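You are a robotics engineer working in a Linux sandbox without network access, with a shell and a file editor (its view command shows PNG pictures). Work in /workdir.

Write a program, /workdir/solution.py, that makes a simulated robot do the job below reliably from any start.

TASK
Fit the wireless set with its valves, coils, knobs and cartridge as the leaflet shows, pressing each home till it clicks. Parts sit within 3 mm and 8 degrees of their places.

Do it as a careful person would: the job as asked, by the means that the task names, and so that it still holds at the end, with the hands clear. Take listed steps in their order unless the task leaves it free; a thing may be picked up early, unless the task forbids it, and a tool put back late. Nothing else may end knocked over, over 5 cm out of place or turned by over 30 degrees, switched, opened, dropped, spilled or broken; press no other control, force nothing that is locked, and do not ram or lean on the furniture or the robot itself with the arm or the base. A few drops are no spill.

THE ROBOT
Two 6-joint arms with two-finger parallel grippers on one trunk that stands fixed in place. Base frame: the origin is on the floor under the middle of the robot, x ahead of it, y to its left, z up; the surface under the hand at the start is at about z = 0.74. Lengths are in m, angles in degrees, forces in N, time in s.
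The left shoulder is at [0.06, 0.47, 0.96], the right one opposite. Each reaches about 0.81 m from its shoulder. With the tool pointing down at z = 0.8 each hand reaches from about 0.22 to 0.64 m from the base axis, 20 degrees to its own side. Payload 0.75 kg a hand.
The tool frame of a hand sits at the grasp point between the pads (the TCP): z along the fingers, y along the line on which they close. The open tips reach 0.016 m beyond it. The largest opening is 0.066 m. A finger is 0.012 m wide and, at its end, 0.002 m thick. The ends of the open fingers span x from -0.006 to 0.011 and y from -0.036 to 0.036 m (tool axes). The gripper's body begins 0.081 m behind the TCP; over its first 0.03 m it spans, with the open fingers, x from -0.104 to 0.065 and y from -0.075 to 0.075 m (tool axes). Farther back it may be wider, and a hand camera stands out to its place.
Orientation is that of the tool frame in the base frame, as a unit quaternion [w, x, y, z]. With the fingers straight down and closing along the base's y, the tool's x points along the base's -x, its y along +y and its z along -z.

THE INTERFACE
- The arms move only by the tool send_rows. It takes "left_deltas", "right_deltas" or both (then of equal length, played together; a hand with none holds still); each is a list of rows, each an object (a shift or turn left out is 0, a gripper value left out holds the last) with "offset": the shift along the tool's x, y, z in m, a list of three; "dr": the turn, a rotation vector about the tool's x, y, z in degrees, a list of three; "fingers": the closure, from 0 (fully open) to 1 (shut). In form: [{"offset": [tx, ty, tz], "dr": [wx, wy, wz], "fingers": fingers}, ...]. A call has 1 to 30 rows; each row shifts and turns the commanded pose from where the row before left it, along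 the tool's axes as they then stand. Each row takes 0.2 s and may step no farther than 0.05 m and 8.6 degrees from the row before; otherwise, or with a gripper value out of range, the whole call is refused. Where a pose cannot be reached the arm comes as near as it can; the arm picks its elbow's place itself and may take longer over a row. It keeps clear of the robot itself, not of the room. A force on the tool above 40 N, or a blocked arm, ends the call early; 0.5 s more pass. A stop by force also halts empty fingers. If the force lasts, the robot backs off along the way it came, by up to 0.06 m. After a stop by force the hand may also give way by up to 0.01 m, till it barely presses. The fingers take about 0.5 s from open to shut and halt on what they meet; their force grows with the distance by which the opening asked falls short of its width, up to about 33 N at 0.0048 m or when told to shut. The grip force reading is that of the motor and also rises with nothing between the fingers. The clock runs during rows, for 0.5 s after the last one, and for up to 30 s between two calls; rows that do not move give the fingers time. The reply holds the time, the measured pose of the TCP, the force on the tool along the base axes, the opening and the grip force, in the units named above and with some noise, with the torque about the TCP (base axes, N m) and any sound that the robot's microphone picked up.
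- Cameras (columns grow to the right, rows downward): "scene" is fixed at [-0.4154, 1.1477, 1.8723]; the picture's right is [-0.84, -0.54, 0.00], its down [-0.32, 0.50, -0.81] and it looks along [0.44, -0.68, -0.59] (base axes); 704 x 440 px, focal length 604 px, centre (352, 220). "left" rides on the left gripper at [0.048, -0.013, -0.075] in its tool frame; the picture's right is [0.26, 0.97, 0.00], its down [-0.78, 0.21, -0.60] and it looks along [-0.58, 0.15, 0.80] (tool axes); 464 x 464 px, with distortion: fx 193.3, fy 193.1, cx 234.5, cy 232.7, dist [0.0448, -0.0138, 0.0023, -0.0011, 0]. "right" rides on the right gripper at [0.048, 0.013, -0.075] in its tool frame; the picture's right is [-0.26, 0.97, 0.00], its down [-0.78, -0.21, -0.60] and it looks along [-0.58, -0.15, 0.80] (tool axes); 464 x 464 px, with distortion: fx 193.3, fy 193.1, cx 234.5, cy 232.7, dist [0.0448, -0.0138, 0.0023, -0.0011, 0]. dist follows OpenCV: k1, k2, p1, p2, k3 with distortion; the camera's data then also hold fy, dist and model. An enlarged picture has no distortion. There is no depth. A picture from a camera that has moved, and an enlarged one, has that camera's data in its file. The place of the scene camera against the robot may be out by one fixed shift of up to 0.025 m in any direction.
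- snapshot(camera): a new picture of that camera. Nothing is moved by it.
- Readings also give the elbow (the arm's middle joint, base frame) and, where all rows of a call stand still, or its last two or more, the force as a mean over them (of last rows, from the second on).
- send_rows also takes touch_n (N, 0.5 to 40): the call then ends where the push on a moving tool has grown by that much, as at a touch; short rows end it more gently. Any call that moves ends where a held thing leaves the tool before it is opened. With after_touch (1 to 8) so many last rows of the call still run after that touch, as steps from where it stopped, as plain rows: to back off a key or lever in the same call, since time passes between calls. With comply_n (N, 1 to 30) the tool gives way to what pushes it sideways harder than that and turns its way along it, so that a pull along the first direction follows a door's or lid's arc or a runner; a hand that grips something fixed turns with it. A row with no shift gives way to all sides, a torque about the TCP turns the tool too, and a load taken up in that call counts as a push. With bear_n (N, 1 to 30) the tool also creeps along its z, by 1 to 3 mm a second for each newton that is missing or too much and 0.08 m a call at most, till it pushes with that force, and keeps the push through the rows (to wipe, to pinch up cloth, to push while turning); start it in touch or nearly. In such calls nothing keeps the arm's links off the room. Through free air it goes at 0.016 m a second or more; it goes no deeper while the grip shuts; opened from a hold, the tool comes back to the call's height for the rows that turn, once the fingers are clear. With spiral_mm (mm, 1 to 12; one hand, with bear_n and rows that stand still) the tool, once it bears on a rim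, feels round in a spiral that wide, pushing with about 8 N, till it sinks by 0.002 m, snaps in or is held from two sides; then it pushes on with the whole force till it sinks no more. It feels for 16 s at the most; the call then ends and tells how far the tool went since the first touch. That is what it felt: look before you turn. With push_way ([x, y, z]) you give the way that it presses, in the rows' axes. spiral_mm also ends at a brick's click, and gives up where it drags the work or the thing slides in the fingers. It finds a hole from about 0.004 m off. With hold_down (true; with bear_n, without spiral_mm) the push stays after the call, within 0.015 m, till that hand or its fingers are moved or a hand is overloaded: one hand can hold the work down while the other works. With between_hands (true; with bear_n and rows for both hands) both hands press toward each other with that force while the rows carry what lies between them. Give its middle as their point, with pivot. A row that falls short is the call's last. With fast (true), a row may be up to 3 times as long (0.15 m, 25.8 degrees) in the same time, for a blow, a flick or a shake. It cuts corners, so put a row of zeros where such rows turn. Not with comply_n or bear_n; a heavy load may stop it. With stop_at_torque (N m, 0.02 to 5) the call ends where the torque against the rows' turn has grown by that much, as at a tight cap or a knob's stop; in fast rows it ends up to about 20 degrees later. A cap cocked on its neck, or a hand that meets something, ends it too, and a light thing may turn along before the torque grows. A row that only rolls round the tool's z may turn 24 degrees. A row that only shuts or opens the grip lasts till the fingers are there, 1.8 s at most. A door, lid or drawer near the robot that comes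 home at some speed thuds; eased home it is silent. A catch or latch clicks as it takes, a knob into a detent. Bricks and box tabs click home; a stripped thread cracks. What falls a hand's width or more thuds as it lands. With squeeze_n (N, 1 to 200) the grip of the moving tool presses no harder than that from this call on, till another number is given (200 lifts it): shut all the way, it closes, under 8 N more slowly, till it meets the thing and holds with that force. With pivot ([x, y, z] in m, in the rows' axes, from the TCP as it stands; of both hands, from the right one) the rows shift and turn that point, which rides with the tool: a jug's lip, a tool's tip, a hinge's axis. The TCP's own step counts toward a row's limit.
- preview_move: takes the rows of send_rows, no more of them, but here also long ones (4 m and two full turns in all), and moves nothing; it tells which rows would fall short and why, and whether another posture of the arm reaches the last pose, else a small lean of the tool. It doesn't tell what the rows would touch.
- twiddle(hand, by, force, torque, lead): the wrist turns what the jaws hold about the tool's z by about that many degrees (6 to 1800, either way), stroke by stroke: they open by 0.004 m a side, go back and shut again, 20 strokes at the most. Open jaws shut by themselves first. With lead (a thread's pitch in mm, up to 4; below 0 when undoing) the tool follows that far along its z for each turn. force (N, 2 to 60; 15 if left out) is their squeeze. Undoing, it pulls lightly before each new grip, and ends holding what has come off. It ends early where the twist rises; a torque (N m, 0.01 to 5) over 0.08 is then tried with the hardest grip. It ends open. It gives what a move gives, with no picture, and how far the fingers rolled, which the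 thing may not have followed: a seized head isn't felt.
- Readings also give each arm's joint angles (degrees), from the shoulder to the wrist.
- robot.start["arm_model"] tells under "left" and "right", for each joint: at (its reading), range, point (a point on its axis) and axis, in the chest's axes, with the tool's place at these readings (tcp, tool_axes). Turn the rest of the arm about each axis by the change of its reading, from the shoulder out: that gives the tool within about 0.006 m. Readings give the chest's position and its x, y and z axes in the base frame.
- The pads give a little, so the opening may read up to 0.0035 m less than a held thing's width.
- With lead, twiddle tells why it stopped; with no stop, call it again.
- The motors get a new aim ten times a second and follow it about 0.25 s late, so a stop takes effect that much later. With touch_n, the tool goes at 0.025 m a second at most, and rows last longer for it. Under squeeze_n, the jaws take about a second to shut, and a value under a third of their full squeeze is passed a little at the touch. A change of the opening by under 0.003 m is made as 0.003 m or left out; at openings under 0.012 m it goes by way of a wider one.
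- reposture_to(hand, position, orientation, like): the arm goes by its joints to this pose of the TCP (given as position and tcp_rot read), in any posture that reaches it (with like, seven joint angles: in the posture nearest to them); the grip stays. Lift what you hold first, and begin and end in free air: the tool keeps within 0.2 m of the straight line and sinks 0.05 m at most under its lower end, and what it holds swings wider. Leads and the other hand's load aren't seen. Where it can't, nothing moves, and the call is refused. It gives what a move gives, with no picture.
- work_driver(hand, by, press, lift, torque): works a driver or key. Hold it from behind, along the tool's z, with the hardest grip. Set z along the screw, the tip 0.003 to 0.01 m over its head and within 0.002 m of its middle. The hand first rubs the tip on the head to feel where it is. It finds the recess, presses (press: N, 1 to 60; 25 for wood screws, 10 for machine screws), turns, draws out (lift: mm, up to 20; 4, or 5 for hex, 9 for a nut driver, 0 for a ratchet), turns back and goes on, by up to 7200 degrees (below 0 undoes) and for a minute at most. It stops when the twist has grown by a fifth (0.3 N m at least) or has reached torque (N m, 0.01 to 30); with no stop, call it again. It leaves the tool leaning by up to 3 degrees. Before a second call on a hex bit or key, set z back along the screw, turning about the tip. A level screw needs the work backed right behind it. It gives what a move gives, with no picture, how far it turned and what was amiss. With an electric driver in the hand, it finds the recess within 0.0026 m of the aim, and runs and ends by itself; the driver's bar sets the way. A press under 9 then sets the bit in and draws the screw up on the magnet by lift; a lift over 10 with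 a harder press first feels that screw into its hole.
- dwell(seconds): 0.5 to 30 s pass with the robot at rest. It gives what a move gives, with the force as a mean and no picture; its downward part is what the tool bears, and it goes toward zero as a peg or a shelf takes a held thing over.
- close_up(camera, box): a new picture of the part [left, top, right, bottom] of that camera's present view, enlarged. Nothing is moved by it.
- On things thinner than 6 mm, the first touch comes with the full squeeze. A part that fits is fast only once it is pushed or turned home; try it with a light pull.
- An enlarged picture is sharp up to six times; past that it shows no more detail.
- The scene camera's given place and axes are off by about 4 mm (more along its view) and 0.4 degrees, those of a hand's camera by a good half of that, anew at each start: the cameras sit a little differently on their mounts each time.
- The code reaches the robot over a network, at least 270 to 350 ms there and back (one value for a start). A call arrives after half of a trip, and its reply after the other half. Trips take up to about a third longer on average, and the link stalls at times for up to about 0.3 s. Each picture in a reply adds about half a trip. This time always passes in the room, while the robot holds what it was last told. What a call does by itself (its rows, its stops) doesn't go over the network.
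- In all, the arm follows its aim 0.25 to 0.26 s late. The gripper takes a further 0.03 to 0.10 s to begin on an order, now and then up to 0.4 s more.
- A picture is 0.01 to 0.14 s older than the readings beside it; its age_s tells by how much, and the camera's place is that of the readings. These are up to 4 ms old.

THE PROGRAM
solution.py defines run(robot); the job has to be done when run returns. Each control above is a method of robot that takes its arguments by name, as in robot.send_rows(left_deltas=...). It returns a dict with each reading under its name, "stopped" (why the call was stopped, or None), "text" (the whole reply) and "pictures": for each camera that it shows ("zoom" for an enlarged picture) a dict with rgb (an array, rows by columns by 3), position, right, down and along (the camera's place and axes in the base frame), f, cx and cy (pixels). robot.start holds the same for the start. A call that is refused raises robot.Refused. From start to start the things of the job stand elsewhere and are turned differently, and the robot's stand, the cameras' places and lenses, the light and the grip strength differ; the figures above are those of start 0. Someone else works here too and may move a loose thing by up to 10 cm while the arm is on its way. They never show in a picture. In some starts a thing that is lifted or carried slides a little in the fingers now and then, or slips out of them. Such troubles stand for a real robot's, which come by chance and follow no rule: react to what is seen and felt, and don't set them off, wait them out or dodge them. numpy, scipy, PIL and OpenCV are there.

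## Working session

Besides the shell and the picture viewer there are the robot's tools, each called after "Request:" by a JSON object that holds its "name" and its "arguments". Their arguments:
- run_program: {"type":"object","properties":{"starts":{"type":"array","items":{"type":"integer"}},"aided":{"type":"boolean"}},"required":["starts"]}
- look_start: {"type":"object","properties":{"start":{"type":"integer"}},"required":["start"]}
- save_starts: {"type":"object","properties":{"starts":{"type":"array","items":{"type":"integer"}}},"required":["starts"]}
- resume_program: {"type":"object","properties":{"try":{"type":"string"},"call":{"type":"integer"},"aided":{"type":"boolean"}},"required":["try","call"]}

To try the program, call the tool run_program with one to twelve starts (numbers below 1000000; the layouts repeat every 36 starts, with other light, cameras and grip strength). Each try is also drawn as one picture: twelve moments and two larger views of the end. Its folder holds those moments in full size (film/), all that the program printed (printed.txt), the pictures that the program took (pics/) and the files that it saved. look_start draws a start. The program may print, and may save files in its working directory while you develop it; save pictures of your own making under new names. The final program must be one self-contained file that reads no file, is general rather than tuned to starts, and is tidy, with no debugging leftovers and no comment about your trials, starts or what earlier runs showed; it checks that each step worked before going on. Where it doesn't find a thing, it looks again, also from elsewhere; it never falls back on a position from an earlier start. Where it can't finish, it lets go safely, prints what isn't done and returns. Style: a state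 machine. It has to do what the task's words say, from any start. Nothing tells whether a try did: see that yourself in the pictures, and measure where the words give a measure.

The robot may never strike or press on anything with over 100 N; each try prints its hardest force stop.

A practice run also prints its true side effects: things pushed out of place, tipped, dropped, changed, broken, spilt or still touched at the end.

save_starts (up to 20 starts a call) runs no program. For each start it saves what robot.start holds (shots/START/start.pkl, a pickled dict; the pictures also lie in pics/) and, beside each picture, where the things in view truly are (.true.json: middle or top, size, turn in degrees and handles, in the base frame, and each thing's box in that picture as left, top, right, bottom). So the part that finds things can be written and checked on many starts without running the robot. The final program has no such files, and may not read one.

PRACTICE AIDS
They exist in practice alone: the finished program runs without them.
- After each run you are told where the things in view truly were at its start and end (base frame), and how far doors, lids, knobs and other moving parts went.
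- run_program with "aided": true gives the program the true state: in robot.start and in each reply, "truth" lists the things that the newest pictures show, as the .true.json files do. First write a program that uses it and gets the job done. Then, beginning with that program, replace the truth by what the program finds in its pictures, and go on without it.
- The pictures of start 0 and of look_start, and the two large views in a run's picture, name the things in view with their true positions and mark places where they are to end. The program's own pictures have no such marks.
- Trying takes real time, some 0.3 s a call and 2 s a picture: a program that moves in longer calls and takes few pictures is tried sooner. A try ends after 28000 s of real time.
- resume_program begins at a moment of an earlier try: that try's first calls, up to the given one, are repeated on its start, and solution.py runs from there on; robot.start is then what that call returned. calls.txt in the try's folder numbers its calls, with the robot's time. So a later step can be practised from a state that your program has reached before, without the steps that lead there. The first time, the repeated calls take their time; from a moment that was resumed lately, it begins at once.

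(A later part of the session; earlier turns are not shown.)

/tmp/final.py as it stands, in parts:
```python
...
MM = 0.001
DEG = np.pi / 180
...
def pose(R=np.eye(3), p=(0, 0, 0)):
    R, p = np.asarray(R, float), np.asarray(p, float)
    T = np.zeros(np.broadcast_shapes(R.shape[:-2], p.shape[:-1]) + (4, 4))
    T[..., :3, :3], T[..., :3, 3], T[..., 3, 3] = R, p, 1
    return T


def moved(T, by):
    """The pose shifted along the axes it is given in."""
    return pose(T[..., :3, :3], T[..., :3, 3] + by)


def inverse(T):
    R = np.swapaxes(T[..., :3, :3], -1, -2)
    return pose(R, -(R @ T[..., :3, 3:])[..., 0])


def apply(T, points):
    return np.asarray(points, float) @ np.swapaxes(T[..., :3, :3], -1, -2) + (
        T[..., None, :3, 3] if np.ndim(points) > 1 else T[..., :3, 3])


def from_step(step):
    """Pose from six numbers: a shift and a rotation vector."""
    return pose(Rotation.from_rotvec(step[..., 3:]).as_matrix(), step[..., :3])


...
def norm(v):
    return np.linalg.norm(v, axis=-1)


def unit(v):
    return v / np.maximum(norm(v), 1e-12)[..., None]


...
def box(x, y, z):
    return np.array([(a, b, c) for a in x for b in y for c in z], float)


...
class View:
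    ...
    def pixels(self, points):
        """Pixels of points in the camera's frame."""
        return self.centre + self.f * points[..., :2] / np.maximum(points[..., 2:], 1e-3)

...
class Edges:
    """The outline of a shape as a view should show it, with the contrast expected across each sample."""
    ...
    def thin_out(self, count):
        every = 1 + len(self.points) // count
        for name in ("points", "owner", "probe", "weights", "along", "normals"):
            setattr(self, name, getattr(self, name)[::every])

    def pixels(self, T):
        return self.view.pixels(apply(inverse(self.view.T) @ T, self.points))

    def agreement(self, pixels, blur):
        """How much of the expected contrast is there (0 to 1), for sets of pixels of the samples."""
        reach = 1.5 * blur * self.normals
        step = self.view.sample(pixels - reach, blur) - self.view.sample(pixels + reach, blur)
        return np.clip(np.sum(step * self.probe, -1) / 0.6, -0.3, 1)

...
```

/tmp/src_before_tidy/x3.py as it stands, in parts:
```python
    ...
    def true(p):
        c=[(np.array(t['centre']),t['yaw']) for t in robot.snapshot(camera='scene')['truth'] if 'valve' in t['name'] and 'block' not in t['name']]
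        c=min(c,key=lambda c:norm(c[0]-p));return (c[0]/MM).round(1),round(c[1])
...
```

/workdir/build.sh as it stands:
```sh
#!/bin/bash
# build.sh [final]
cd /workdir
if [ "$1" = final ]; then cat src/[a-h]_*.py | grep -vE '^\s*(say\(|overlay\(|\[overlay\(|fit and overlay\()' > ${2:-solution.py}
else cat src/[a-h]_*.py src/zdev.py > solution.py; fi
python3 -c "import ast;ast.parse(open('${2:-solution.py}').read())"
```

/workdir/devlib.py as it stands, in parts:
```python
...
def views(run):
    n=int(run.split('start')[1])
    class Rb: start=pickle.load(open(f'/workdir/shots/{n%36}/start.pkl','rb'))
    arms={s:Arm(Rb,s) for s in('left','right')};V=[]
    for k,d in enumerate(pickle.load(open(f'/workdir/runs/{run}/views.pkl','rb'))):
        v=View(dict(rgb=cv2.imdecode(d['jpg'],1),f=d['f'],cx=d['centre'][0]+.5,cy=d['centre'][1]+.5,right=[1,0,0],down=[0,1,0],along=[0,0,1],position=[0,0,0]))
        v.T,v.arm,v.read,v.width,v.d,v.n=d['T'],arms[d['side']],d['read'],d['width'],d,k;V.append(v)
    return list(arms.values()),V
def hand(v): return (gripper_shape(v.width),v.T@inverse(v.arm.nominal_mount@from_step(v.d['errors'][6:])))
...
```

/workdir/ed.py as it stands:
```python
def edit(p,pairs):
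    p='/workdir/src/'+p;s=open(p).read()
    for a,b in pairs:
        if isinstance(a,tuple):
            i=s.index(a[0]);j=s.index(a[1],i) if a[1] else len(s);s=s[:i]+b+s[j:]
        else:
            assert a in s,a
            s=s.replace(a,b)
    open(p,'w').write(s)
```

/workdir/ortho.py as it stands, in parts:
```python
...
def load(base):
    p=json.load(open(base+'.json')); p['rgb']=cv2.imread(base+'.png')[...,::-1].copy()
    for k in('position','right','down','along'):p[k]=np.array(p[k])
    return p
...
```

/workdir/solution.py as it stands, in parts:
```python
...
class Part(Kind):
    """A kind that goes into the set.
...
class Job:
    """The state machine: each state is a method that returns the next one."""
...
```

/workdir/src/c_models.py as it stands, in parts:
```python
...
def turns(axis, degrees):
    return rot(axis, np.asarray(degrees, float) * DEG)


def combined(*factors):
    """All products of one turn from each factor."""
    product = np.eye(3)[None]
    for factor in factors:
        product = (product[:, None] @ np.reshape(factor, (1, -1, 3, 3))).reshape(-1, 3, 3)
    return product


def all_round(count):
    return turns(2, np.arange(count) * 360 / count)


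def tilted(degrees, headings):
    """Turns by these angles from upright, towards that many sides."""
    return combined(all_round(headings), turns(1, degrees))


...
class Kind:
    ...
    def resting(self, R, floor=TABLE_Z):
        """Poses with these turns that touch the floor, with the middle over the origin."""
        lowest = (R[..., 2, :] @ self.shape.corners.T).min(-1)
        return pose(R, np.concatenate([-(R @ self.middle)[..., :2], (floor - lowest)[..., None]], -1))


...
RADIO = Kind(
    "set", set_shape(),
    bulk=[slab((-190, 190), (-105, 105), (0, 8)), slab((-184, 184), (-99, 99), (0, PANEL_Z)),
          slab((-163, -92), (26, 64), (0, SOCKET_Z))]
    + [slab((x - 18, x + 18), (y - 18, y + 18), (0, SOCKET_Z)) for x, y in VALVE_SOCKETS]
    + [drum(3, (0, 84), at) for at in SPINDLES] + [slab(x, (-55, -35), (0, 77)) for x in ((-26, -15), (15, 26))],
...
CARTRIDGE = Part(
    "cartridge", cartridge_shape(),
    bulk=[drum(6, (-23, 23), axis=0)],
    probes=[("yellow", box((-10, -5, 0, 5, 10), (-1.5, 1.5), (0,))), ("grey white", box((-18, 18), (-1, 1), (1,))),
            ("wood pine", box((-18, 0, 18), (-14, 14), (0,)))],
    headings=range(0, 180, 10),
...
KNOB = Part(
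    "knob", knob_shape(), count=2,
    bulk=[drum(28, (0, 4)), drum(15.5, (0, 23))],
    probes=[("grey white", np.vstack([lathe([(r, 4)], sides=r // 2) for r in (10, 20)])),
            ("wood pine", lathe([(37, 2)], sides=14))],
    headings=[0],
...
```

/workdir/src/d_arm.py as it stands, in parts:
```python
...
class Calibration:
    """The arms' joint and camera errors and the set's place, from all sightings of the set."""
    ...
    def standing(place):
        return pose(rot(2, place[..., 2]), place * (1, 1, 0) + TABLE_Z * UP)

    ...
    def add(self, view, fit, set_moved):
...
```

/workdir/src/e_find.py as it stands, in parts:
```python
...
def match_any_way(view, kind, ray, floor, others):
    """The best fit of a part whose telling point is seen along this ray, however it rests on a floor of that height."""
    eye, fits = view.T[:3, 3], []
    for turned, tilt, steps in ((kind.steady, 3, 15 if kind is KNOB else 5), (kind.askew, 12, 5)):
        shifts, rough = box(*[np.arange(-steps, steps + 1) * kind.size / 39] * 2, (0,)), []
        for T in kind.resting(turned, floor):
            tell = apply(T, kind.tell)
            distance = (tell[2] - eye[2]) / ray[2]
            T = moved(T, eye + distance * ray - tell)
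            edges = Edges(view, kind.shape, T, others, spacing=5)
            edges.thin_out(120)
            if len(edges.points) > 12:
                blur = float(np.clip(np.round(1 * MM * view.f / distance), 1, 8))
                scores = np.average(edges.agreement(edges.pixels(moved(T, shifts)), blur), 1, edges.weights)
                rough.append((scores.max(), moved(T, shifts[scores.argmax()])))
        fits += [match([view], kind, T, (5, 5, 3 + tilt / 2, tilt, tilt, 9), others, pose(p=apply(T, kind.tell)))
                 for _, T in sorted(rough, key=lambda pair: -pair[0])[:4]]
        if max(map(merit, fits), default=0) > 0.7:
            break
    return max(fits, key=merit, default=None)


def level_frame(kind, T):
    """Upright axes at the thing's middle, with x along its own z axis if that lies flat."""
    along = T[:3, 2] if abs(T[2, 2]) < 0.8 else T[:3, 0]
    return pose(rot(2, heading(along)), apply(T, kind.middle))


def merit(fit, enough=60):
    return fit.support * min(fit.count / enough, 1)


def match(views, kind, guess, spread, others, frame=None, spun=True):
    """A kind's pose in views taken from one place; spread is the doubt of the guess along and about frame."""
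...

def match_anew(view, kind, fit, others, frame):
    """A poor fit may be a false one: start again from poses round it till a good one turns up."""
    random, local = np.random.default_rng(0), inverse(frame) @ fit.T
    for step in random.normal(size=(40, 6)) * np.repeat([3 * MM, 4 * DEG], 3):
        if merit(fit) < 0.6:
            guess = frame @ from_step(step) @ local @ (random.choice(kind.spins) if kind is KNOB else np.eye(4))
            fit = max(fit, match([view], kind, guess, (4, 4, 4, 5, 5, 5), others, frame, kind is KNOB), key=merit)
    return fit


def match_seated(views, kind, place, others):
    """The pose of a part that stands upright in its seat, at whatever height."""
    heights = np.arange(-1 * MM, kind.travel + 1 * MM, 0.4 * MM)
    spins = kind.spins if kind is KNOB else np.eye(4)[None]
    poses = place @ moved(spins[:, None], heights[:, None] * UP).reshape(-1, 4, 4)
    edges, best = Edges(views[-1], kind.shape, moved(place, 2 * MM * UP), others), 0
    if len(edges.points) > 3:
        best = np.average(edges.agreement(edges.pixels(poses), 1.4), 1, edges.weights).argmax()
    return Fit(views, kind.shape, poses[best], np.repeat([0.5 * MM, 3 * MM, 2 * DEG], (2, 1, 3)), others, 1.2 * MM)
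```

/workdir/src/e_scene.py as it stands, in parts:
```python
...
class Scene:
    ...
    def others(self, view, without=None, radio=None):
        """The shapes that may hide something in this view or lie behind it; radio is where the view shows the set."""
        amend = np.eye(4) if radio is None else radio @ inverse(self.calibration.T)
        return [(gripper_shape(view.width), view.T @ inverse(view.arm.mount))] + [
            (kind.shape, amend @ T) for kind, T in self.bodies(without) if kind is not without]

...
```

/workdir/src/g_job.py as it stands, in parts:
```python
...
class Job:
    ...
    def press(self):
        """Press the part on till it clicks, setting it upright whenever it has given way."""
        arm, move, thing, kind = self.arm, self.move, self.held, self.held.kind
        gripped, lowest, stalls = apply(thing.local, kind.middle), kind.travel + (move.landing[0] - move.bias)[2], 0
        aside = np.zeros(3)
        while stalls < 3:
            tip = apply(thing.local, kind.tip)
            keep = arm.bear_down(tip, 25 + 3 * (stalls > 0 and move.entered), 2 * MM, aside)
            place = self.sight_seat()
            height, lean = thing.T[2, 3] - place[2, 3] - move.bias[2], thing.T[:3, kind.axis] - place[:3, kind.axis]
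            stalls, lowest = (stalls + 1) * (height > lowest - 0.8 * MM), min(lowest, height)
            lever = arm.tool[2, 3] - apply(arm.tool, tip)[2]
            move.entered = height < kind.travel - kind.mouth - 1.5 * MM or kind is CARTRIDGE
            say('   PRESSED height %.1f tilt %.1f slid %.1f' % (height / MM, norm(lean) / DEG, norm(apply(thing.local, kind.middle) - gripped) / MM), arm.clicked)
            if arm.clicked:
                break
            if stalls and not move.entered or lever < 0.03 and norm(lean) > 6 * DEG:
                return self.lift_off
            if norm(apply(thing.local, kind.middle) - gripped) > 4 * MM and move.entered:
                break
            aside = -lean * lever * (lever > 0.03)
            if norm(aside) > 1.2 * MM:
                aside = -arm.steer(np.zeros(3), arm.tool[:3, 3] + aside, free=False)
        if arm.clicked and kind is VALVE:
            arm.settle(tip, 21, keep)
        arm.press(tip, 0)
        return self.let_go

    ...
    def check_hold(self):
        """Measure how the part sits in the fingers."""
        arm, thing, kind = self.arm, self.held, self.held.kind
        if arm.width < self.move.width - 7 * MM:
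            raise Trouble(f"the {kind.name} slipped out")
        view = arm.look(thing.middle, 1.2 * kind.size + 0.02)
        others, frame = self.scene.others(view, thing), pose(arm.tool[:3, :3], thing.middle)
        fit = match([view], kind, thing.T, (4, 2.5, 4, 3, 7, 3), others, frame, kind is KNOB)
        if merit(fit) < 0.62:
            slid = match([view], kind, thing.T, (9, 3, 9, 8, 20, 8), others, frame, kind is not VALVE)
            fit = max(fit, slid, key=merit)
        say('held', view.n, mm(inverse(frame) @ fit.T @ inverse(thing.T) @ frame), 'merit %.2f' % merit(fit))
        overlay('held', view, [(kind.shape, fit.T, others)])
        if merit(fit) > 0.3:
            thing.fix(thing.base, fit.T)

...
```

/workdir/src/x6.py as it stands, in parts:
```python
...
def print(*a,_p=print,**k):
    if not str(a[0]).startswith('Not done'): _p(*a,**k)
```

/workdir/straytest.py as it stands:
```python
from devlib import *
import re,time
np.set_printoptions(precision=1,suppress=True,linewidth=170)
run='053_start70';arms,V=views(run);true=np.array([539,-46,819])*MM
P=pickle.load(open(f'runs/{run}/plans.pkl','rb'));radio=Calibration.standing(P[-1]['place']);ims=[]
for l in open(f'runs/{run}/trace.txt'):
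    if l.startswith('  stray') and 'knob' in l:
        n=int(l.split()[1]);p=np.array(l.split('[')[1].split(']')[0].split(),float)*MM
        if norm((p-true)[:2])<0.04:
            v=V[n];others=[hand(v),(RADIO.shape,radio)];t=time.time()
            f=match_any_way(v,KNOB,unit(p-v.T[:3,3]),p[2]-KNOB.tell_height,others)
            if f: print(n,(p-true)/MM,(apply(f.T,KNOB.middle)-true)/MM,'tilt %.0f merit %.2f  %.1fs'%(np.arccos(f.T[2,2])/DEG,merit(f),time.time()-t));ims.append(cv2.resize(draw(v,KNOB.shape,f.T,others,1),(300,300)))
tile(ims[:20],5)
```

View /workdir/v/m.png

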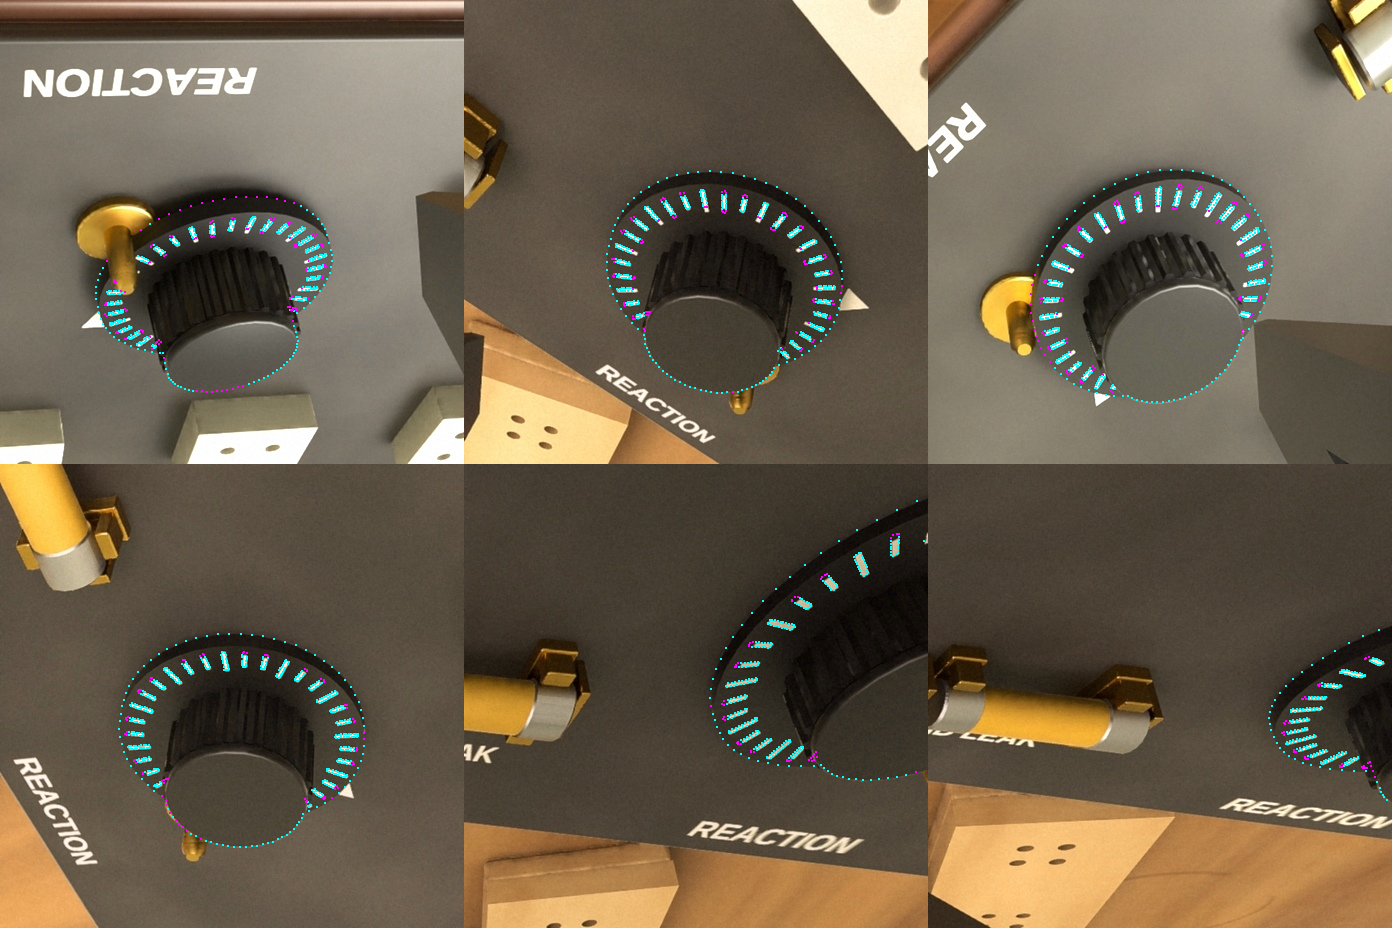

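```bash
cd /workdir && cat > t10.py <<'E'
from devlib import *
import time
np.set_printoptions(precision=1,suppress=True,linewidth=170)
run='053_start70';arms,V=views(run);true=np.array([539,-44,819])*MM;kind=KNOB
P=pickle.load(open(f'runs/{run}/plans.pkl','rb'));radio=Calibration.standing(P[-1]['place'])
for l in open(f'runs/{run}/trace.txt'):
    if l.startswith('  stray') and 'knob' in l:
        n=int(l.split()[1]);p=np.array(l.split('[')[1].split(']')[0].split(),float)*MM
        if norm((p-true)[:2])>0.035: continue
        view=V[n];others=[hand(view),(RADIO.shape,radio)];eye=view.T[:3,3];ray=unit(p-eye);R=[]
        shifts=box(*[np.arange(-17,18)*kind.size/39]*2,(0,))
        for T in kind.resting(kind.steady,p[2]-kind.tell_height):
            tell=apply(T,kind.tell);distance=(tell[2]-eye[2])/ray[2];T=moved(T,eye+distance*ray-tell)
            e=Edges(view,kind.shape,T,others,spacing=5);e.thin_out(120)
            if len(e.points)<=12: R.append((0,0,99));continue
            blur=float(np.clip(np.round(1*MM*view.f/distance),1,8));s=np.average(e.agreement(e.pixels(moved(T,shifts)),blur),1,e.weights)
            R.append((s.max(),len(e.points),norm((apply(moved(T,shifts[s.argmax()]),kind.middle)-true)[:2])/MM))
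        print(n,'off %.0f'%(norm((p-true)[:2])/MM),' '.join('%.2f/%d/e%.0f'%r for r in R[:4]),'| side best %.2f/%d'%max(R[4:])[:2])
E
python3 t10.py
```

```text
156 off 25 0.44/106/e1 0.45/107/e1 0.41/106/e1 0.47/99/e12 | side best 0.65/85
162 off 21 0.41/119/e1 0.41/119/e1 0.43/120/e1 0.49/87/e14 | side best 0.61/112
173 off 21 0.37/94/e3 0.36/95/e2 0.36/94/e3 0.51/76/e15 | side best 0.54/113
255 off 19 0.42/114/e1 0.37/114/e1 0.40/113/e2 0.56/91/e17 | side best 0.55/110
283 off 25 0.40/90/e3 0.39/90/e2 0.41/90/e2 0.59/91/e23 | side best 0.55/85
295 off 23 0.38/98/e2 0.49/98/e2 0.35/98/e2 0.44/84/e6 | side best 0.63/55
296 off 19 0.44/96/e3 0.46/101/e3 0.49/98/e3 0.53/56/e3 | side best 0.63/34
355 off 23 0.27/101/e12 0.27/102/e39 0.24/101/e15 0.37/58/e24 | side best 0.44/96
356 off 22 0.24/120/e32 0.24/90/e2 0.23/91/e6 0.42/64/e14 | side best 0.46/103
357 off 25 0.36/82/e7 0.40/79/e7 0.36/81/e7 0.54/37/e15 | side best 0.63/53
407 off 16 0.42/94/e4 0.45/97/e4 0.48/97/e1 0.58/61/e23 | side best 0.69/42
439 off 24 0.36/110/e9 0.40/109/e3 0.40/111/e2 0.68/93/e14 | side best 0.55/94
489 off 20 0.40/100/e4 0.42/100/e4 0.37/100/e2 0.49/103/e11 | side best 0.58/61
520 off 25 0.33/96/e3 0.30/96/e3 0.34/96/e1 0.49/103/e17 | side best 0.46/69
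529 off 22 0.40/120/e2 0.41/90/e3 0.42/91/e2 0.56/103/e12 | side best 0.56/110
604 off 21 0.42/91/e2 0.41/90/e2 0.44/91/e2 0.46/76/e14 | side best 0.57/115
654 off 20 0.38/93/e26 0.40/95/e26 0.44/91/e25 0.38/46/e38 | side best 0.61/96
```

```bash
cd /workdir && grep -n "steady\|askew" src/[a-h]_*.py | cut -c1-200
```

```text
src/c_models.py:163:    steady, askew: the turns in which it may come to rest after a fall, on a flat or on an edge of something.
src/c_models.py:170:    def __init__(self, *basics, seats, travel, symmetry, steady, askew, tell, grips, balls, handle,
src/c_models.py:175:        self.symmetry, self.spins, self.marks, self.steady, self.askew = pose(symmetry), spins, marks, steady, askew
src/c_models.py:221:        steady=combined(all_round(30), [flat, turns(0, 74.5)]),
src/c_models.py:222:        askew=combined(all_round(18), turns(1, (25, 58)), all_round(6), flat), tell=(ring, 12, colour_class),
src/c_models.py:262:    steady=np.vstack([tilted([0], 36), tilted([90], 1)]), askew=tilted([20, 50], 24), tell=((0, 0, 0), 8, "yellow"),
src/c_models.py:276:    steady=np.vstack([turns(2, (0, 3, 7)), tilted([180], 1), tilted([124], 24)]), askew=tilted([20, 45, 80, 155], 12),
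src/c_models.py:292:    steady=np.vstack([tilted([0], 1), tilted([86], 36)]), askew=tilted([35, 62, 110], 24),
src/e_find.py:53:    for turned, tilt, steps in ((kind.steady, 3, 15 if kind is KNOB else 5), (kind.askew, 12, 5)):
src/e_scene.py:188:            askew = match([view], thing.kind, thing.T, (9, 9, 10, 20, 20, 10), self.others(view, thing))
src/e_scene.py:189:            fit = max(fit, askew, key=merit)
src/e_scene.py:259:        """Look for a missing part that lies askew or on top of something."""
src/f_plan.py:226:                askew = pose(turns(2, (-8, 8))[:, None] @ top[:, :3, :3], top[:, :3, 3])
src/f_plan.py:228:                onward = np.minimum(onward, rest + spot_costs(room, arm, askew, kind.widths[g]).max(0))
src/f_plan.py:321:    askew = 1 + R[:, 2, 2] + (2 * R[:, 0, 1] ** 2 if kind is CARTRIDGE else 0)
src/f_plan.py:322:    arm, goal = cheapest(arms, goals, lambda arm: seat_costs(room, arm, goals, 0, place) + 3 * askew)
src/g_job.py:456:            askew = match(views[::-1], kind, radio @ thing.local, (1.5, 1.5, 4, 4, 4, 2), others, place)
src/g_job.py:457:            fit = max(fit, askew, key=merit)
```

```bash
cd /workdir && python3 - <<'E'
from ed import edit
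edit('c_models.py',[
("    steady, askew: the turns in which it may come to rest after a fall, on a flat or on an edge of something.\n",
 "    falls: groups of turns in which it may come to rest after a fall, with their doubt in degrees and in search steps.\n"),
("symmetry, steady, askew, tell,","symmetry, falls, tell,"),
("self.symmetry, self.spins, self.marks, self.steady, self.askew = pose(symmetry), spins, marks, steady, askew","self.symmetry, self.spins, self.marks, self.falls = pose(symmetry), spins, marks, falls"),
('''        steady=combined(all_round(30), [flat, turns(0, 74.5)]),
        askew=combined(all_round(18), turns(1, (25, 58)), all_round(6), flat), tell=(ring, 12, colour_class),
''','''        falls=[(combined(all_round(30), [flat, turns(0, 74.5)]), 3, 5),
               (combined(all_round(18), turns(1, (25, 58)), all_round(6), flat), 12, 5)], tell=(ring, 12, colour_class),
'''),
('''    steady=np.vstack([tilted([0], 36), tilted([90], 1)]), askew=tilted([20, 50], 24), tell=((0, 0, 0), 8, "yellow"),
''','''    falls=[(np.vstack([tilted([0], 36), tilted([90], 1)]), 3, 5), (tilted([20, 50], 24), 12, 5)],
    tell=((0, 0, 0), 8, "yellow"),
'''),
('''    steady=np.vstack([turns(2, (0, 3, 7)), tilted([180], 1), tilted([124], 24)]), askew=tilted([20, 45, 80, 155], 12),
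''','''    falls=[(turns(2, (0, 5)), 5, 18), (np.vstack([tilted([180], 1), tilted([124], 24)]), 3, 5),
           (tilted([20], 12), 8, 18), (tilted([45, 80, 155], 12), 12, 5)],
'''),
('''    steady=np.vstack([tilted([0], 1), tilted([86], 36)]), askew=tilted([35, 62, 110], 24),
''','''    falls=[(np.vstack([tilted([0], 1), tilted([86], 36)]), 3, 5), (tilted([35, 62, 110], 24), 12, 5)],
''')])
edit('e_find.py',[("in ((kind.steady, 3, 15 if kind is KNOB else 5), (kind.askew, 12, 5)):","in kind.falls:"),
("np.arange(-steps, steps + 1) * kind.size / 39","np.arange(-steps, steps + 1) * 0.0257 * kind.size")])
edit('g_job.py',[
('''            fit = max(fit, slid, key=merit)
''','''            fit = max(fit, slid, key=merit)
        if merit(fit) < 0.5:
            fit = match_anew(view, kind, fit, others, frame)
'''),
("move.entered = height < kind.travel - kind.mouth - 1.5 * MM or kind is CARTRIDGE","move.entered = height < 0.69 * kind.travel or kind is CARTRIDGE")])
E
python3 straytest.py; OMP_NUM_THREADS=1 python3 oddtest.py k; grep -n "def seat_costs" -A28 src/f_plan.py
```

```text
156 [ -8.4 -21.2  -3.7] [ 0.3 -1.2  1. ] tilt 1 merit 0.46  3.2s
162 [-12.5  18.7  -3.5] [-1.   2.2  0.6] tilt 4 merit 0.92  0.3s
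173 [-18.5  -8.9  -3.6] [-1.5  0.6 -1.4] tilt 3 merit 0.87  0.3s
216 [-35.8 -11.6  -3.9] [-22.  -13.8   4.9] tilt 21 merit 0.37  3.3s
255 [-14.7  13.3  -4. ] [-0.8  3.4 -0.7] tilt 3 merit 0.88  0.4s
283 [-17.3 -15.4  -3.6] [ -3.4 -28.6   5.2] tilt 22 merit 0.39  2.8s
295 [-22.5   0.4  -4. ] [-0.9  2.5 -0.5] tilt 4 merit 0.90  0.3s
296 [ 12.5 -12.4  -1.8] [-0.8  2.9 -0.3] tilt 4 merit 0.90  0.3s
355 [ 16.7 -13.3  11.3] [-2.2 -6.4  8.7] tilt 1 merit 0.47  3.0s
356 [20.5 -5.4 -4.4] [-1.   2.5 -3.3] tilt 3 merit 0.55  2.8s
357 [  0.9 -22.8  -4.2] [-1.1  1.3 -1.5] tilt 4 merit 0.77  0.2s
407 [-13.7   9.3  -3.7] [-1.   2.4 -0.2] tilt 3 merit 0.88  0.2s
439 [-6.5 24.6 -3.4] [-1.   1.1 -0.2] tilt 3 merit 0.88  0.5s
489 [-5.7 21.1 -3.8] [-1.2  0.1 -0.1] tilt 4 merit 0.85  0.3s
520 [-23.6  -5.   -3.6] [ 0.4  0.5 -1.2] tilt 4 merit 0.75  0.4s
529 [-4.3 23.8 -3.9] [-0.7  1.6  0.2] tilt 3 merit 0.86  0.3s
604 [ -9.6 -17.1  -4.1] [-1.1  0.6 -0.8] tilt 4 merit 0.79  0.3s
654 [ -9.4 -15.5  -4.6] [ -1.5 -11.8   0.4] tilt 145 merit 0.30  2.6s
3/83 knob vis[0] n1 #0 e9:0.34 | 3/87 knob vis[0, 1] n4 #1 e2:0.76 FALSE e18:0.67 | 13/97 knob vis[0, 1] n3 | 13/99 knob vis[0] n1 | 13/101 knob vis[0, 1] n3 #1 e7:0.21 | 13/103 knob vis[] n4 #0 e12:0.65 | 22/84 knob vis[0] n5 #0 e8:0.80 #0 e8:0.83 #0 e7:0.82 | 22/86 knob vis[1] n3 | 22/88 knob vis[0] n3 | 22/90 knob vis[0, 1] n2 #0 e5:0.66 | 30/102 knob vis[0, 1] n2 FALSE e17:0.36 #0 e8:0.36 | 30/103 knob vis[1] n5 #1 e12:0.56 | 30/105 knob vis[0, 1] n3 #0 e12:0.37 FALSE e17:0.70 | 30/107 knob vis[1] n5 #1 e12:0.55 #1 e11:0.69
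133:def seat_costs(room, arm, grips, width, place):
134-    """The cost of pressing with these tool poses: the shoulder needs room to push, the camera a clear sight."""
135-    cost = room.cost(arm, grips, width + 12 * MM, UP, (0, 20 * MM, HOVER))
136-    usable = np.isfinite(cost)
137-    shoulder = solve(arm.shoulder, grips[usable])[:, 1] - arm.errors[1]
138-    eyes = (grips[usable] @ arm.mount)[:, None, None, :3, 3] + box((0,), (0,), (0.015, 0.05))[:, None]
139-    lines = np.linspace(eyes, place[:3, 3] + box((-0.012, 0.012), (-0.012, 0.012), (0.005,)), 12)[1:-1]
140-    blocked = (room.gaps(lines) < 0).any(0).mean((1, 2))
141-    cost[usable] += np.clip((shoulder - 59 * DEG) / (4 * DEG), 0, None) ** 2 + 4 * blocked
142-    return cost
143-
144-
145-class Move:
146-    """One part to be taken by one arm, either to its seat or to a spot from which it can be taken better."""
147-
148-    def __init__(self, cost, thing, arm, index, opening, seat, spot=None):
149-        self.cost, self.thing, self.arm, self.opening, self.seat, self.spot = cost, thing, arm, opening, seat, spot
150-        self.grip, self.width = thing.kind.grips[index], thing.kind.widths[index[1]]
151-        self.tries, self.setbacks, self.rethought = 0, 0, 0
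152-        self.bias, self.drift = np.zeros(3), np.zeros(3)
153-        self.radio, self.entered = None, False
154-
155-
156-class Drag:
157-    """A part to be drawn along the table by the fingertips, from the tool pose goal and by the shift way."""
158-
159-    def __init__(self, cost, thing, arm, goal, way):
160-        self.cost, self.thing, self.arm, self.way = cost, thing, arm, way
161-        self.touch = moved(goal, -thing.middle)
```

View /workdir/v/m.png

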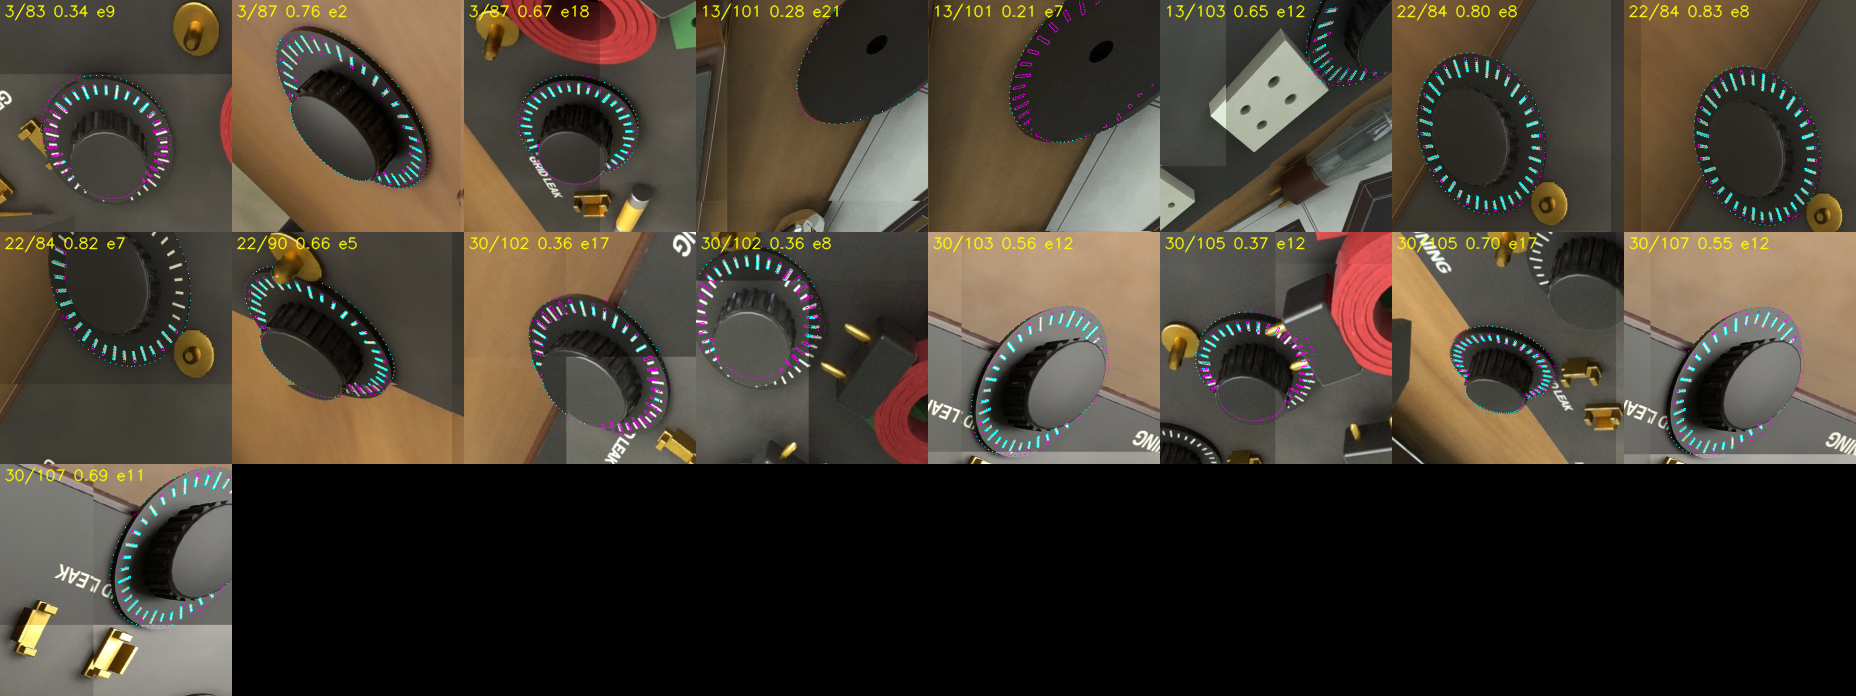

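```bash
cd /workdir && OMP_NUM_THREADS=1 python3 oddtest.py > /tmp/odd_before.txt; python3 - <<'E'
from ed import edit
edit('e_find.py',[
(('def match_anew(','def match_seated('),'''def match_anew(view, kind, fit, others):
    """A poor fit may be a near miss: start again from poses round it till a good one turns up."""
    random, frame = np.random.default_rng(0), level_frame(kind, fit.T)
    guesses = frame @ from_step(random.normal(size=(40, 6)) * np.repeat([3 * MM, 4 * DEG], 3)) @ inverse(frame) @ fit.T
    for guess in guesses if 0.2 < merit(fit) < 0.5 else ():
        spin = random.choice(kind.spins) if kind is KNOB else np.eye(4)
        fit = max(fit, match([view], kind, guess @ spin, (4, 4, 4, 5, 5, 5), others, spun=kind is KNOB), key=merit)
        if merit(fit) > 0.6:
            break
    return fit


'''),
("    return max(fits, key=merit, default=None)\n","    return match_anew(view, kind, max(fits, key=merit), others) if fits else None\n")])
edit('g_job.py',[
('''            fit = max(fit, slid, key=merit)
        if merit(fit) < 0.5:
            fit = match_anew(view, kind, fit, others, frame)
''','''            fit = match_anew(view, kind, max(fit, slid, key=merit), others)
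''')])
edit('e_scene.py',[
('''            askew = match([view], thing.kind, thing.T, (9, 9, 10, 20, 20, 10), self.others(view, thing))
            fit = max(fit, askew, key=merit)
''','''            others = self.others(view, thing)
            askew = match([view], thing.kind, thing.T, (9, 9, 10, 20, 20, 10), others)
            fit = match_anew(view, thing.kind, max(fit, askew, key=merit), others)
''')])
E
OMP_NUM_THREADS=1 python3 oddtest.py > /tmp/odd_after.txt; python3 - <<'E'
import re
for f in('before','after'):
    s=open('/tmp/odd_%s.txt'%f).read();found=set();false=[];hits=0
    for item in s.split(' | '):
        w=item.split()
        for a,e,m in re.findall(r'(#\d|FALSE) e(\d+):([\d.]+)',item):
            if float(m)>.52:
                if a=='FALSE' and int(e)>20: false.append((w[0],w[1],e,m))
                else: hits+=1;found.add((w[0].split('/')[0],w[1],a))
    print(f,'hits',hits,'distinct',len([x for x in found if x[2]!='FALSE']),'false',false)
E
python3 straytest.py | awk '{print $1,$(NF-1)}' | tr '\n' ' '
```

```text
Still running in the background as job /tmp/bash_jobs.1000/a13131bd9283 (pid 2212).
```

```bash
cd /workdir && grep -n -B16 -A14 "TROUBLE" runs/053_start73/trace.txt | cut -c1-230; cat src/f_plan.py | sed -n 1,132p
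```

```text
367-  measure 177 coil block [200.4 307.4 753.2] merit 0.01 
368-  measure 178 valve block [183.2 341.1 751.6] merit 0.03 
369-  measure 179 valve block [232.4 426.  753.5] merit 0.01 
370-  measure 180 cartridge rest [216.5 320.5 743.5] merit 0.00 
371-  measure 181 cartridge rest [216.5 364.5 743.5] merit 0.00 
372-  measure 182 knob [530.6 284.4 754.4] merit 0.02 
373-  measure 183 knob [541.5 342.1 754. ] merit 0.00 
374-  measure 184 knob [550.5 378.2 754.2] merit 0.02 
375-  measure 185 green coil [270.2 331.3 748.7] merit 0.79 known
376-  measure 186 green coil [270.4 331.3 748.7] merit 0.78 known
377-  planner 9
378-   grip left 2.0 opening 34 tilt 29 True
379-STATE grasp t=448
380-  measure 187 green coil [268.8 331.5 748.8] merit 0.73 known
381-at grip [-0.9 -0.2 -0.8 -0.2 -0.7  0.1] [ 1.9 -0.3  6.1]
382-  reply ['stopped in row 1 (left hand): the force on the tool passed its limit at 40 N (the readings are from after the stop); the commanded pose is now the measured one']
383:TROUBLE the left arm was stopped: stopped in row 1 (left hand): the force on the tool passed its limit at 40 N (the readings are from after the stop); the commanded pose is now the measured one
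384-STATE recover t=472
385-STATE plan t=477
386-  planner 10
387-MOVE green coil left 2.0 [268.8 331.5 748.8] transfer
388-STATE approach t=477
389-   arrived [ 3.1 -0.8  3. ]
390-  measure 189 coil block [538.5 346.3 753.2] merit 0.70 
391-  measure 190 valve block [554.6 247.9 753.3] merit 0.59 
392-  measure 191 valve block [537.4 348.6 753.7] merit 0.55 
393-  measure 192 cartridge rest [202.9 352.9 744.5] merit 0.00 
394-  measure 193 cartridge rest [213.5 328.5 743.5] merit 0.00 
395-  measure 194 green coil [268.7 332.1 748.8] merit 0.78 known
396-  planner 11
397-   grip left 2.0 opening 34 tilt 14 True


# ---------------------------------------------------------------- planning

# Balls that cover the hand: x, y, z and radius in mm, and the side with whose finger the ball moves.
FINGER_BALLS = [(a * x, b * y, z, r, b) for a in (-1, 1) for b in (-1, 1)
                for x, y, z, r in [(4, 1, 14, 2), (5, 2, 9, 3), (6, 3, 3, 4), (8, 6, -10, 6),
                                   (13, 8, -25, 8), (18, 13, -45, 12), (18, 15, -65, 14)]]
BODY_BALLS = ([(x, y, -93, 13, 0) for x in (-10, 10) for y in (-64, -35, 0, 35, 64)]
              + [(x, y, z, 14, 0) for x, z in ((-64, -122), (-92, -118), (-98, -130), (-72, -138)) for y in (-13, 13)]
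              + [(54, y, -83, 16, 0) for y in (-10, 10)]
              + [(-6, 0, -125, 32, 0), (0, 0, -160, 38, 0), (0, 0, -200, 38, 0)])
HAND_BALLS = np.array(FINGER_BALLS + BODY_BALLS, float) * (MM, MM, MM, MM, 0.5)
STAND = [slab((-800, 185), (-1000, 1000), (500, 847))] + [drum(90, (500, 1020), (60, y)) for y in (-470, 470)]
PARKED = np.array([0, -20, 95, 0, 100, 0]) * DEG
FINGERTIPS = np.array([0, 0, 16 * MM])
HOVER = 55 * MM
TRANSFER_COST, DRAG_COST = 2.0, 2.5


class Room:
    """The things and walls that the arm has to keep clear of."""

    def __init__(self, bodies, bounds):
        self.bounds = bounds
        self.solids = [(inverse(T @ where), half, radius) for kind, T in bodies for where, half, radius in kind.bulk]
        self.solids += [(inverse(where), half, radius) for where, half, radius in STAND]

    def gaps(self, points):
        """Distances from points to the nearest thing or wall, up to 0.1 m."""
        flat = points.reshape(-1, 3)
        gap = np.minimum(np.minimum(self.bounds[1] - flat[:, 0], flat[:, 1] - self.bounds[2]), 0.1)
        for back, half, radius in self.solids:
            over = np.abs(apply(back, flat)) - half
            near = np.flatnonzero(np.maximum(np.maximum(over[:, 0], over[:, 1]), over[:, 2]) < 0.1 + radius)
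            over = over[near]
            side = norm(np.maximum(over[:, :2], 0)) + np.minimum(over[:, :2].max(1), 0) - radius
            over = np.stack([side, over[:, 2]], 1)
            gap[near] = np.minimum(gap[near], norm(np.maximum(over, 0)) + np.minimum(over.max(1), 0))
        return gap.reshape(points.shape[:-1])

    def clearance(self, arm, q, width, load=np.zeros((0, 4))):
        """The least gap round the arm at each set of joint angles; the fingertips may come near what is below."""
        T, elbow, wrist, _ = links(arm.shoulder, q)
        balls = np.vstack([HAND_BALLS[:, :4], load])
        points = np.concatenate([apply(T, balls[:, :3]), np.linspace(wrist, elbow, 5, axis=1)[:, 1:]], 1)
        points[:, :len(HAND_BALLS)] += HAND_BALLS[:, 4:] * (T[:, :3, 1] * np.reshape(width, (-1, 1)))[:, None]
        radii = np.r_[balls[:, 3], 0.035, 0.035, 0.04, 0.05]
        points[..., 2] += 5 * MM * (radii < 5 * MM)
        return (np.minimum(self.gaps(points), points[..., 2] - TABLE_Z + 1 * MM) - radii).min(1)

    def cost(self, arm, grips, width, way, lengths):
        """What speaks against reaching each of these tool poses along its way; infinite where it cannot be done."""
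        q = solve(arm.shoulder, moved(grips[..., None, :, :], way[..., None, :] * np.array(lengths)[:, None]))
        margin = joint_margin(q - arm.errors[:6]).min(-1)
        usable = ((margin > 0) & (grips[..., 2, 2] < -0.15)
                  & (np.nan_to_num(np.abs(np.diff(q, axis=-2))).max((-1, -2)) < 40 * DEG))
        widths = np.repeat(np.broadcast_to(np.minimum(width, OPEN), usable.shape)[usable], len(lengths))
        lots = zip(batches(q[usable].reshape(-1, 6), 1500), batches(widths, 1500))
        gap = np.concatenate([self.clearance(arm, *lot) for lot in lots]).reshape(-1, len(lengths)).min(1)
        cost = np.full(usable.shape, np.inf)
        cost[usable] = (np.where(gap > -6 * MM, np.clip(1 - gap / (9 * MM), 0, None) ** 2 * 4, np.inf)
                        + np.clip(1 - margin[usable] / (15 * DEG), 0, None) ** 2)
        for T in arm.mishaps:
            cost += (norm(grips[..., :3, 3] - T[:3, 3]) < 0.08) & (likeness_of_turns(grips, T) > np.cos(18 * DEG))
        return cost

    def route(self, arm, goal, width, load=np.zeros((0, 4))):
        """Joint angles by which the arm gets to the goal, lifted on the way as far as is needed."""
        lifts = np.array([(0, a, b, 0, 0, 0) for a, b in ((0, 0), (-8, 5), (-16, 10), (-28, 20), (-45, 35))]) * DEG
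        paths = np.array([(arm.q, arm.q + a, goal + b, goal) for a in lifts for b in lifts])
        paths[:, 1:3, 1:3] = np.clip(paths[:, 1:3, 1:3], (-55 * DEG, 0), (np.pi, Q_HIGH[2]))
        q = np.concatenate([np.linspace(paths[:, k], paths[:, k + 1], count, axis=1)
                            for k, count in enumerate((5, 24, 5))], 1)
        gap = self.clearance(arm, q.reshape(-1, 6), width, load).reshape(q.shape[:2])
        steps = np.abs(np.diff(q, axis=1)).max(-1)
        risk = np.sum(np.clip(1 - gap[:, 1:] / (45 * MM), 0, None) ** 3 * (steps + 0.01), 1)
        return paths[np.argmin(100 * risk + steps.sum(1))][1:]


def way_up(grips):
    """The way that leads up from a grip without either finger crossing what is between them."""
    return unit(UP - grips[..., 2, 1:2] * grips[..., :3, 1])


def pick_costs(room, arm, kind, T):
    """For each grip, the cost of taking a part at this pose so, and the opening to come with."""
    grips, widths = T @ kind.grips, kind.widths
    way = way_up(grips)
    roomy, tight = (room.cost(arm, grips, widths + 2 * slack, way, (0, 12 * MM, 30 * MM, HOVER))
                    for slack in (9 * MM, 4 * MM))
    cost = np.minimum(roomy, tight + 1) + 3 * grips[..., 2, 1] ** 2
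    for side in (-1, 1):
        tips = apply(kind.grips, FINGERTIPS) + side * (widths[:, None] / 2 + 4 * MM) * kind.grips[..., :3, 1]
        above = tips + HOVER * way @ T[:3, :3]
        cost[kind.shape.first_hit(above.reshape(-1, 3), tips.reshape(-1, 3))[0].reshape(cost.shape) < 1] = np.inf
    return cost, np.minimum(widths + 2 * np.where(roomy <= tight + 1, 9 * MM, 4 * MM), OPEN)


def spot_costs(room, arm, grips, width):
    """The cost of taking or leaving a part with these tool poses."""
    return room.cost(arm, grips, width + 20 * MM, way_up(grips), (0, HOVER)) + 3 * grips[..., 2, 1] ** 2


def steepening(ways, angles):
    """Turns that tip these directions towards straight down, by these angles at most."""
    angles = np.clip(angles, 0, np.arccos(np.clip(-ways[..., 2], -1, 1)))
    vectors = unit(np.cross(ways, -UP)) * angles[..., None]
    return Rotation.from_rotvec(vectors.reshape(-1, 3)).as_matrix().reshape(angles.shape + (3, 3))


def touching(R, point):
    """Tool poses with these turns and the fingertips at this point."""
    return pose(R, point - R @ FINGERTIPS)


def drag_path(arm, T, way):
    """Tool poses that draw the fingertips along this way; the tool stands up as it comes nearer."""
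    tips = apply(T, FINGERTIPS)[..., None, :] + np.linspace(0, way, 5)
    reach = norm((tips - arm.shoulder)[..., :2])
    return touching(steepening(T[..., None, :3, 2], (reach[..., :1] - reach) * 130 * DEG) @ T[..., None, :3, :3], tips)


def releases(room, arm, kind, spots, grip, width):
    """Tool poses that leave a part on these spots, aslant where the tool would lean too far, and their costs."""
    way = (spots @ grip)[:, :3, 2]
    slant = np.clip(np.arccos(np.clip(-way[:, 2], -1, 1)) - 55 * DEG, 0, None)
    goals = moved(kind.resting(steepening(way, slant) @ spots[:, :3, :3]), apply(spots, kind.middle) * (1, 1, 0)) @ grip
    tight = np.clip(1 - room.gaps(apply(spots, kind.balls[:, :3])).min(1) / 0.05, 0, None)
    return goals, spot_costs(room, arm, goals, width) + (slant / (30 * DEG)) ** 2 + 3 * tight ** 2
```

```bash
cd /workdir && cat /tmp/bash_jobs.1000/a13131bd9283/std{out,err}; echo; grep -n "STATE" runs/053_start70/trace.txt | sed -n 28,36p; sed -n '1,3p' runs/053_start70/calls.txt; awk 'NR>185 && NR<200' runs/053_start70/calls.txt | cut -c1-100
```

```text
before hits 36 distinct 17 false [('13/97', 'gree', '21', '0.55'), ('13/101', 'red', '27', '0.60'), ('30/105', 'valv', '206', '0.54')]
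after hits 44 distinct 21 false [('3/83', 'valv', '242', '0.56'), ('3/83', 'valv', '232', '0.59'), ('3/83', 'valv', '250', '0.61'), ('13/97', 'gree', '21', '0.55'), ('13/101', 'red', '27', '0.60'), ('13/103', 'red', '22', '0.55'), ('13/103', 'red', '40', '0.54'), ('30/105', 'valv', '206', '0.54')]
156 0.72 162 0.92 173 0.87 216 0.37 255 0.88 283 0.42 295 0.90 296 0.90 355 0.60 356 0.55 357 0.77 407 0.88 439 0.88 489 0.85 520 0.75 529 0.86 604 0.79 654 0.41 
126:STATE calibrate t=99
127:STATE plan t=99
128:STATE calibrate t=99
129:STATE plan t=99
130:STATE calibrate t=99
131:STATE plan t=99
132:STATE calibrate t=99
133:STATE plan t=99
134:STATE calibrate t=99
1 3.3 s send_rows
2 5.6 s send_rows
3 5.9 s close_up
186 230.7 s close_up
187 231.4 s close_up
188 234.3 s send_rows
189 236.2 s send_rows
190 238.0 s send_rows
191 239.8 s send_rows
192 241.7 s send_rows
193 243.5 s send_rows
194 245.3 s send_rows
195 247.2 s send_rows
196 247.5 s close_up
197 248.0 s close_up
198 248.7 s close_up
199 251.6 s send_rows
```

```bash
cd /workdir && python3 - <<'E'
from ed import edit
edit('e_find.py',[
(('def match_anew(','def match_seated('),'''def match_anew(view, kind, fit, others):
    """A knob's ticks make for near misses: start again from poses round a poor fit till a good one turns up."""
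    if kind is KNOB and 0.2 < merit(fit) < 0.5:
        random, frame, missed = np.random.default_rng(0), level_frame(kind, fit.T), fit.T
        for step in random.normal(size=(40, 6)) * np.repeat([3 * MM, 4 * DEG], 3):
            guess = frame @ from_step(step) @ inverse(frame) @ missed @ random.choice(kind.spins)
            fit = max(fit, match([view], kind, guess, (4, 4, 4, 5, 5, 5), others), key=merit)
            if merit(fit) > 0.6:
                break
    return fit


''')])
E
awk '$2>392 && $2<402' runs/053_start70/calls.txt; ./build.sh; cat >> solution.py <<'E'
STEPS=[(KNOB,)]
Job.inspect=lambda self:self.finish
E
```

```text
285 393.6 s send_rows
286 395.4 s send_rows
287 397.3 s send_rows
288 398.9 s send_rows
289 399.2 s close_up
290 399.7 s close_up
```

Request:
{"name": "resume_program", "arguments": {"try": "053_start70", "call": 288}}

```text
start 70: the program ran to its end; ended at 861 s after 295 calls; force stops 0; side effects: none; picture: runs/054_start70/film.png
truly, at the start (base frame, m): wireless set middle [0.472, 0.004, 0.782], turned -18.0 degrees; radio valve middle [0.526, -0.443, 0.764], turned -87.0 degrees; radio valve middle [0.642, -0.439, 0.758], turned -25.0 degrees; radio valve middle [0.427, -0.272, 0.757], turned -80.0 degrees; red coil middle [0.265, 0.293, 0.749], turned 12.0 degrees; green coil middle [0.306, 0.367, 0.749], turned -107.0 degrees; tuning knob middle [0.332, 0.271, 0.751], turned 66.0 degrees; tuning knob middle [0.51, 0.395, 0.751], turned 61.0 degrees; yellow cartridge middle [0.319, -0.367, 0.746], turned -124.0 degrees; cartridge rest middle [0.43, -0.346, 0.746], turned -90.0 degrees; coil block middle [0.545, 0.264, 0.752], turned -90.0 degrees; valve block middle [0.529, -0.296,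 0.752], turned -85.0 degrees
truly, at the end (base frame, m): wireless set middle [0.472, 0.004, 0.782], turned -18.0 degrees; radio valve middle [0.526, -0.443, 0.764], turned -87.0 degrees; radio valve middle [0.642, -0.439, 0.758], turned -25.0 degrees; radio valve middle [0.427, -0.272, 0.757], turned -80.0 degrees; red coil middle [0.265, 0.293, 0.749], turned 12.0 degrees; green coil middle [0.306, 0.367, 0.749], turned -107.0 degrees; tuning knob middle [0.359, -0.006, 0.821], turned 72.0 degrees; tuning knob middle [0.558, -0.072, 0.821], turned -19.0 degrees; cartridge rest middle [0.43, -0.346, 0.746], turned -90.0 degrees
Not done: a cartridge is not pressed home.
Not done: a red coil is not pressed home.
Not done: a green coil is not pressed home.
Not done: a valve is not pressed home.
Not done: a valve is not pressed home.
Not done: a valve is not pressed home.
```

```bash
cd /workdir && ./sm.py 054 | cut -c1-200; python3 - <<'E'
import json,glob
d=json.load(open(sorted(glob.glob('shots/0/pics/*scene*.true.json'))[0]))
print(d.keys())
for t in d['things']:
    if 'knob' in t['name']: print(t);break
for k in d:
    if k!='things': print(k,str(d[k])[:600])
E
./build.sh; cp solution.py v/solution_055.py; ./build.sh final /tmp/final.py; python3 lint.py /tmp/final.py; awk 'length>120' /tmp/final.py
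```

```text
054_start70  Klepp*S×7 Krep* cpu140 | Not done: a cartridge is not pressed home. / Not done: a red coil is not pressed home. / Not done: a green coil is not pressed home. / Not done: a valve is not pr
dict_keys(['time_s', 'things'])
{'name': 'tuning knob', 'centre': [0.373, 0.22, 0.751], 'size': [0.056, 0.056, 0.023], 'yaw': 179.0, 'tilt': 0, 'foot_top_z': [0.74, 0.763], 'box': [279, 277, 300, 294]}
time_s 0.0
```

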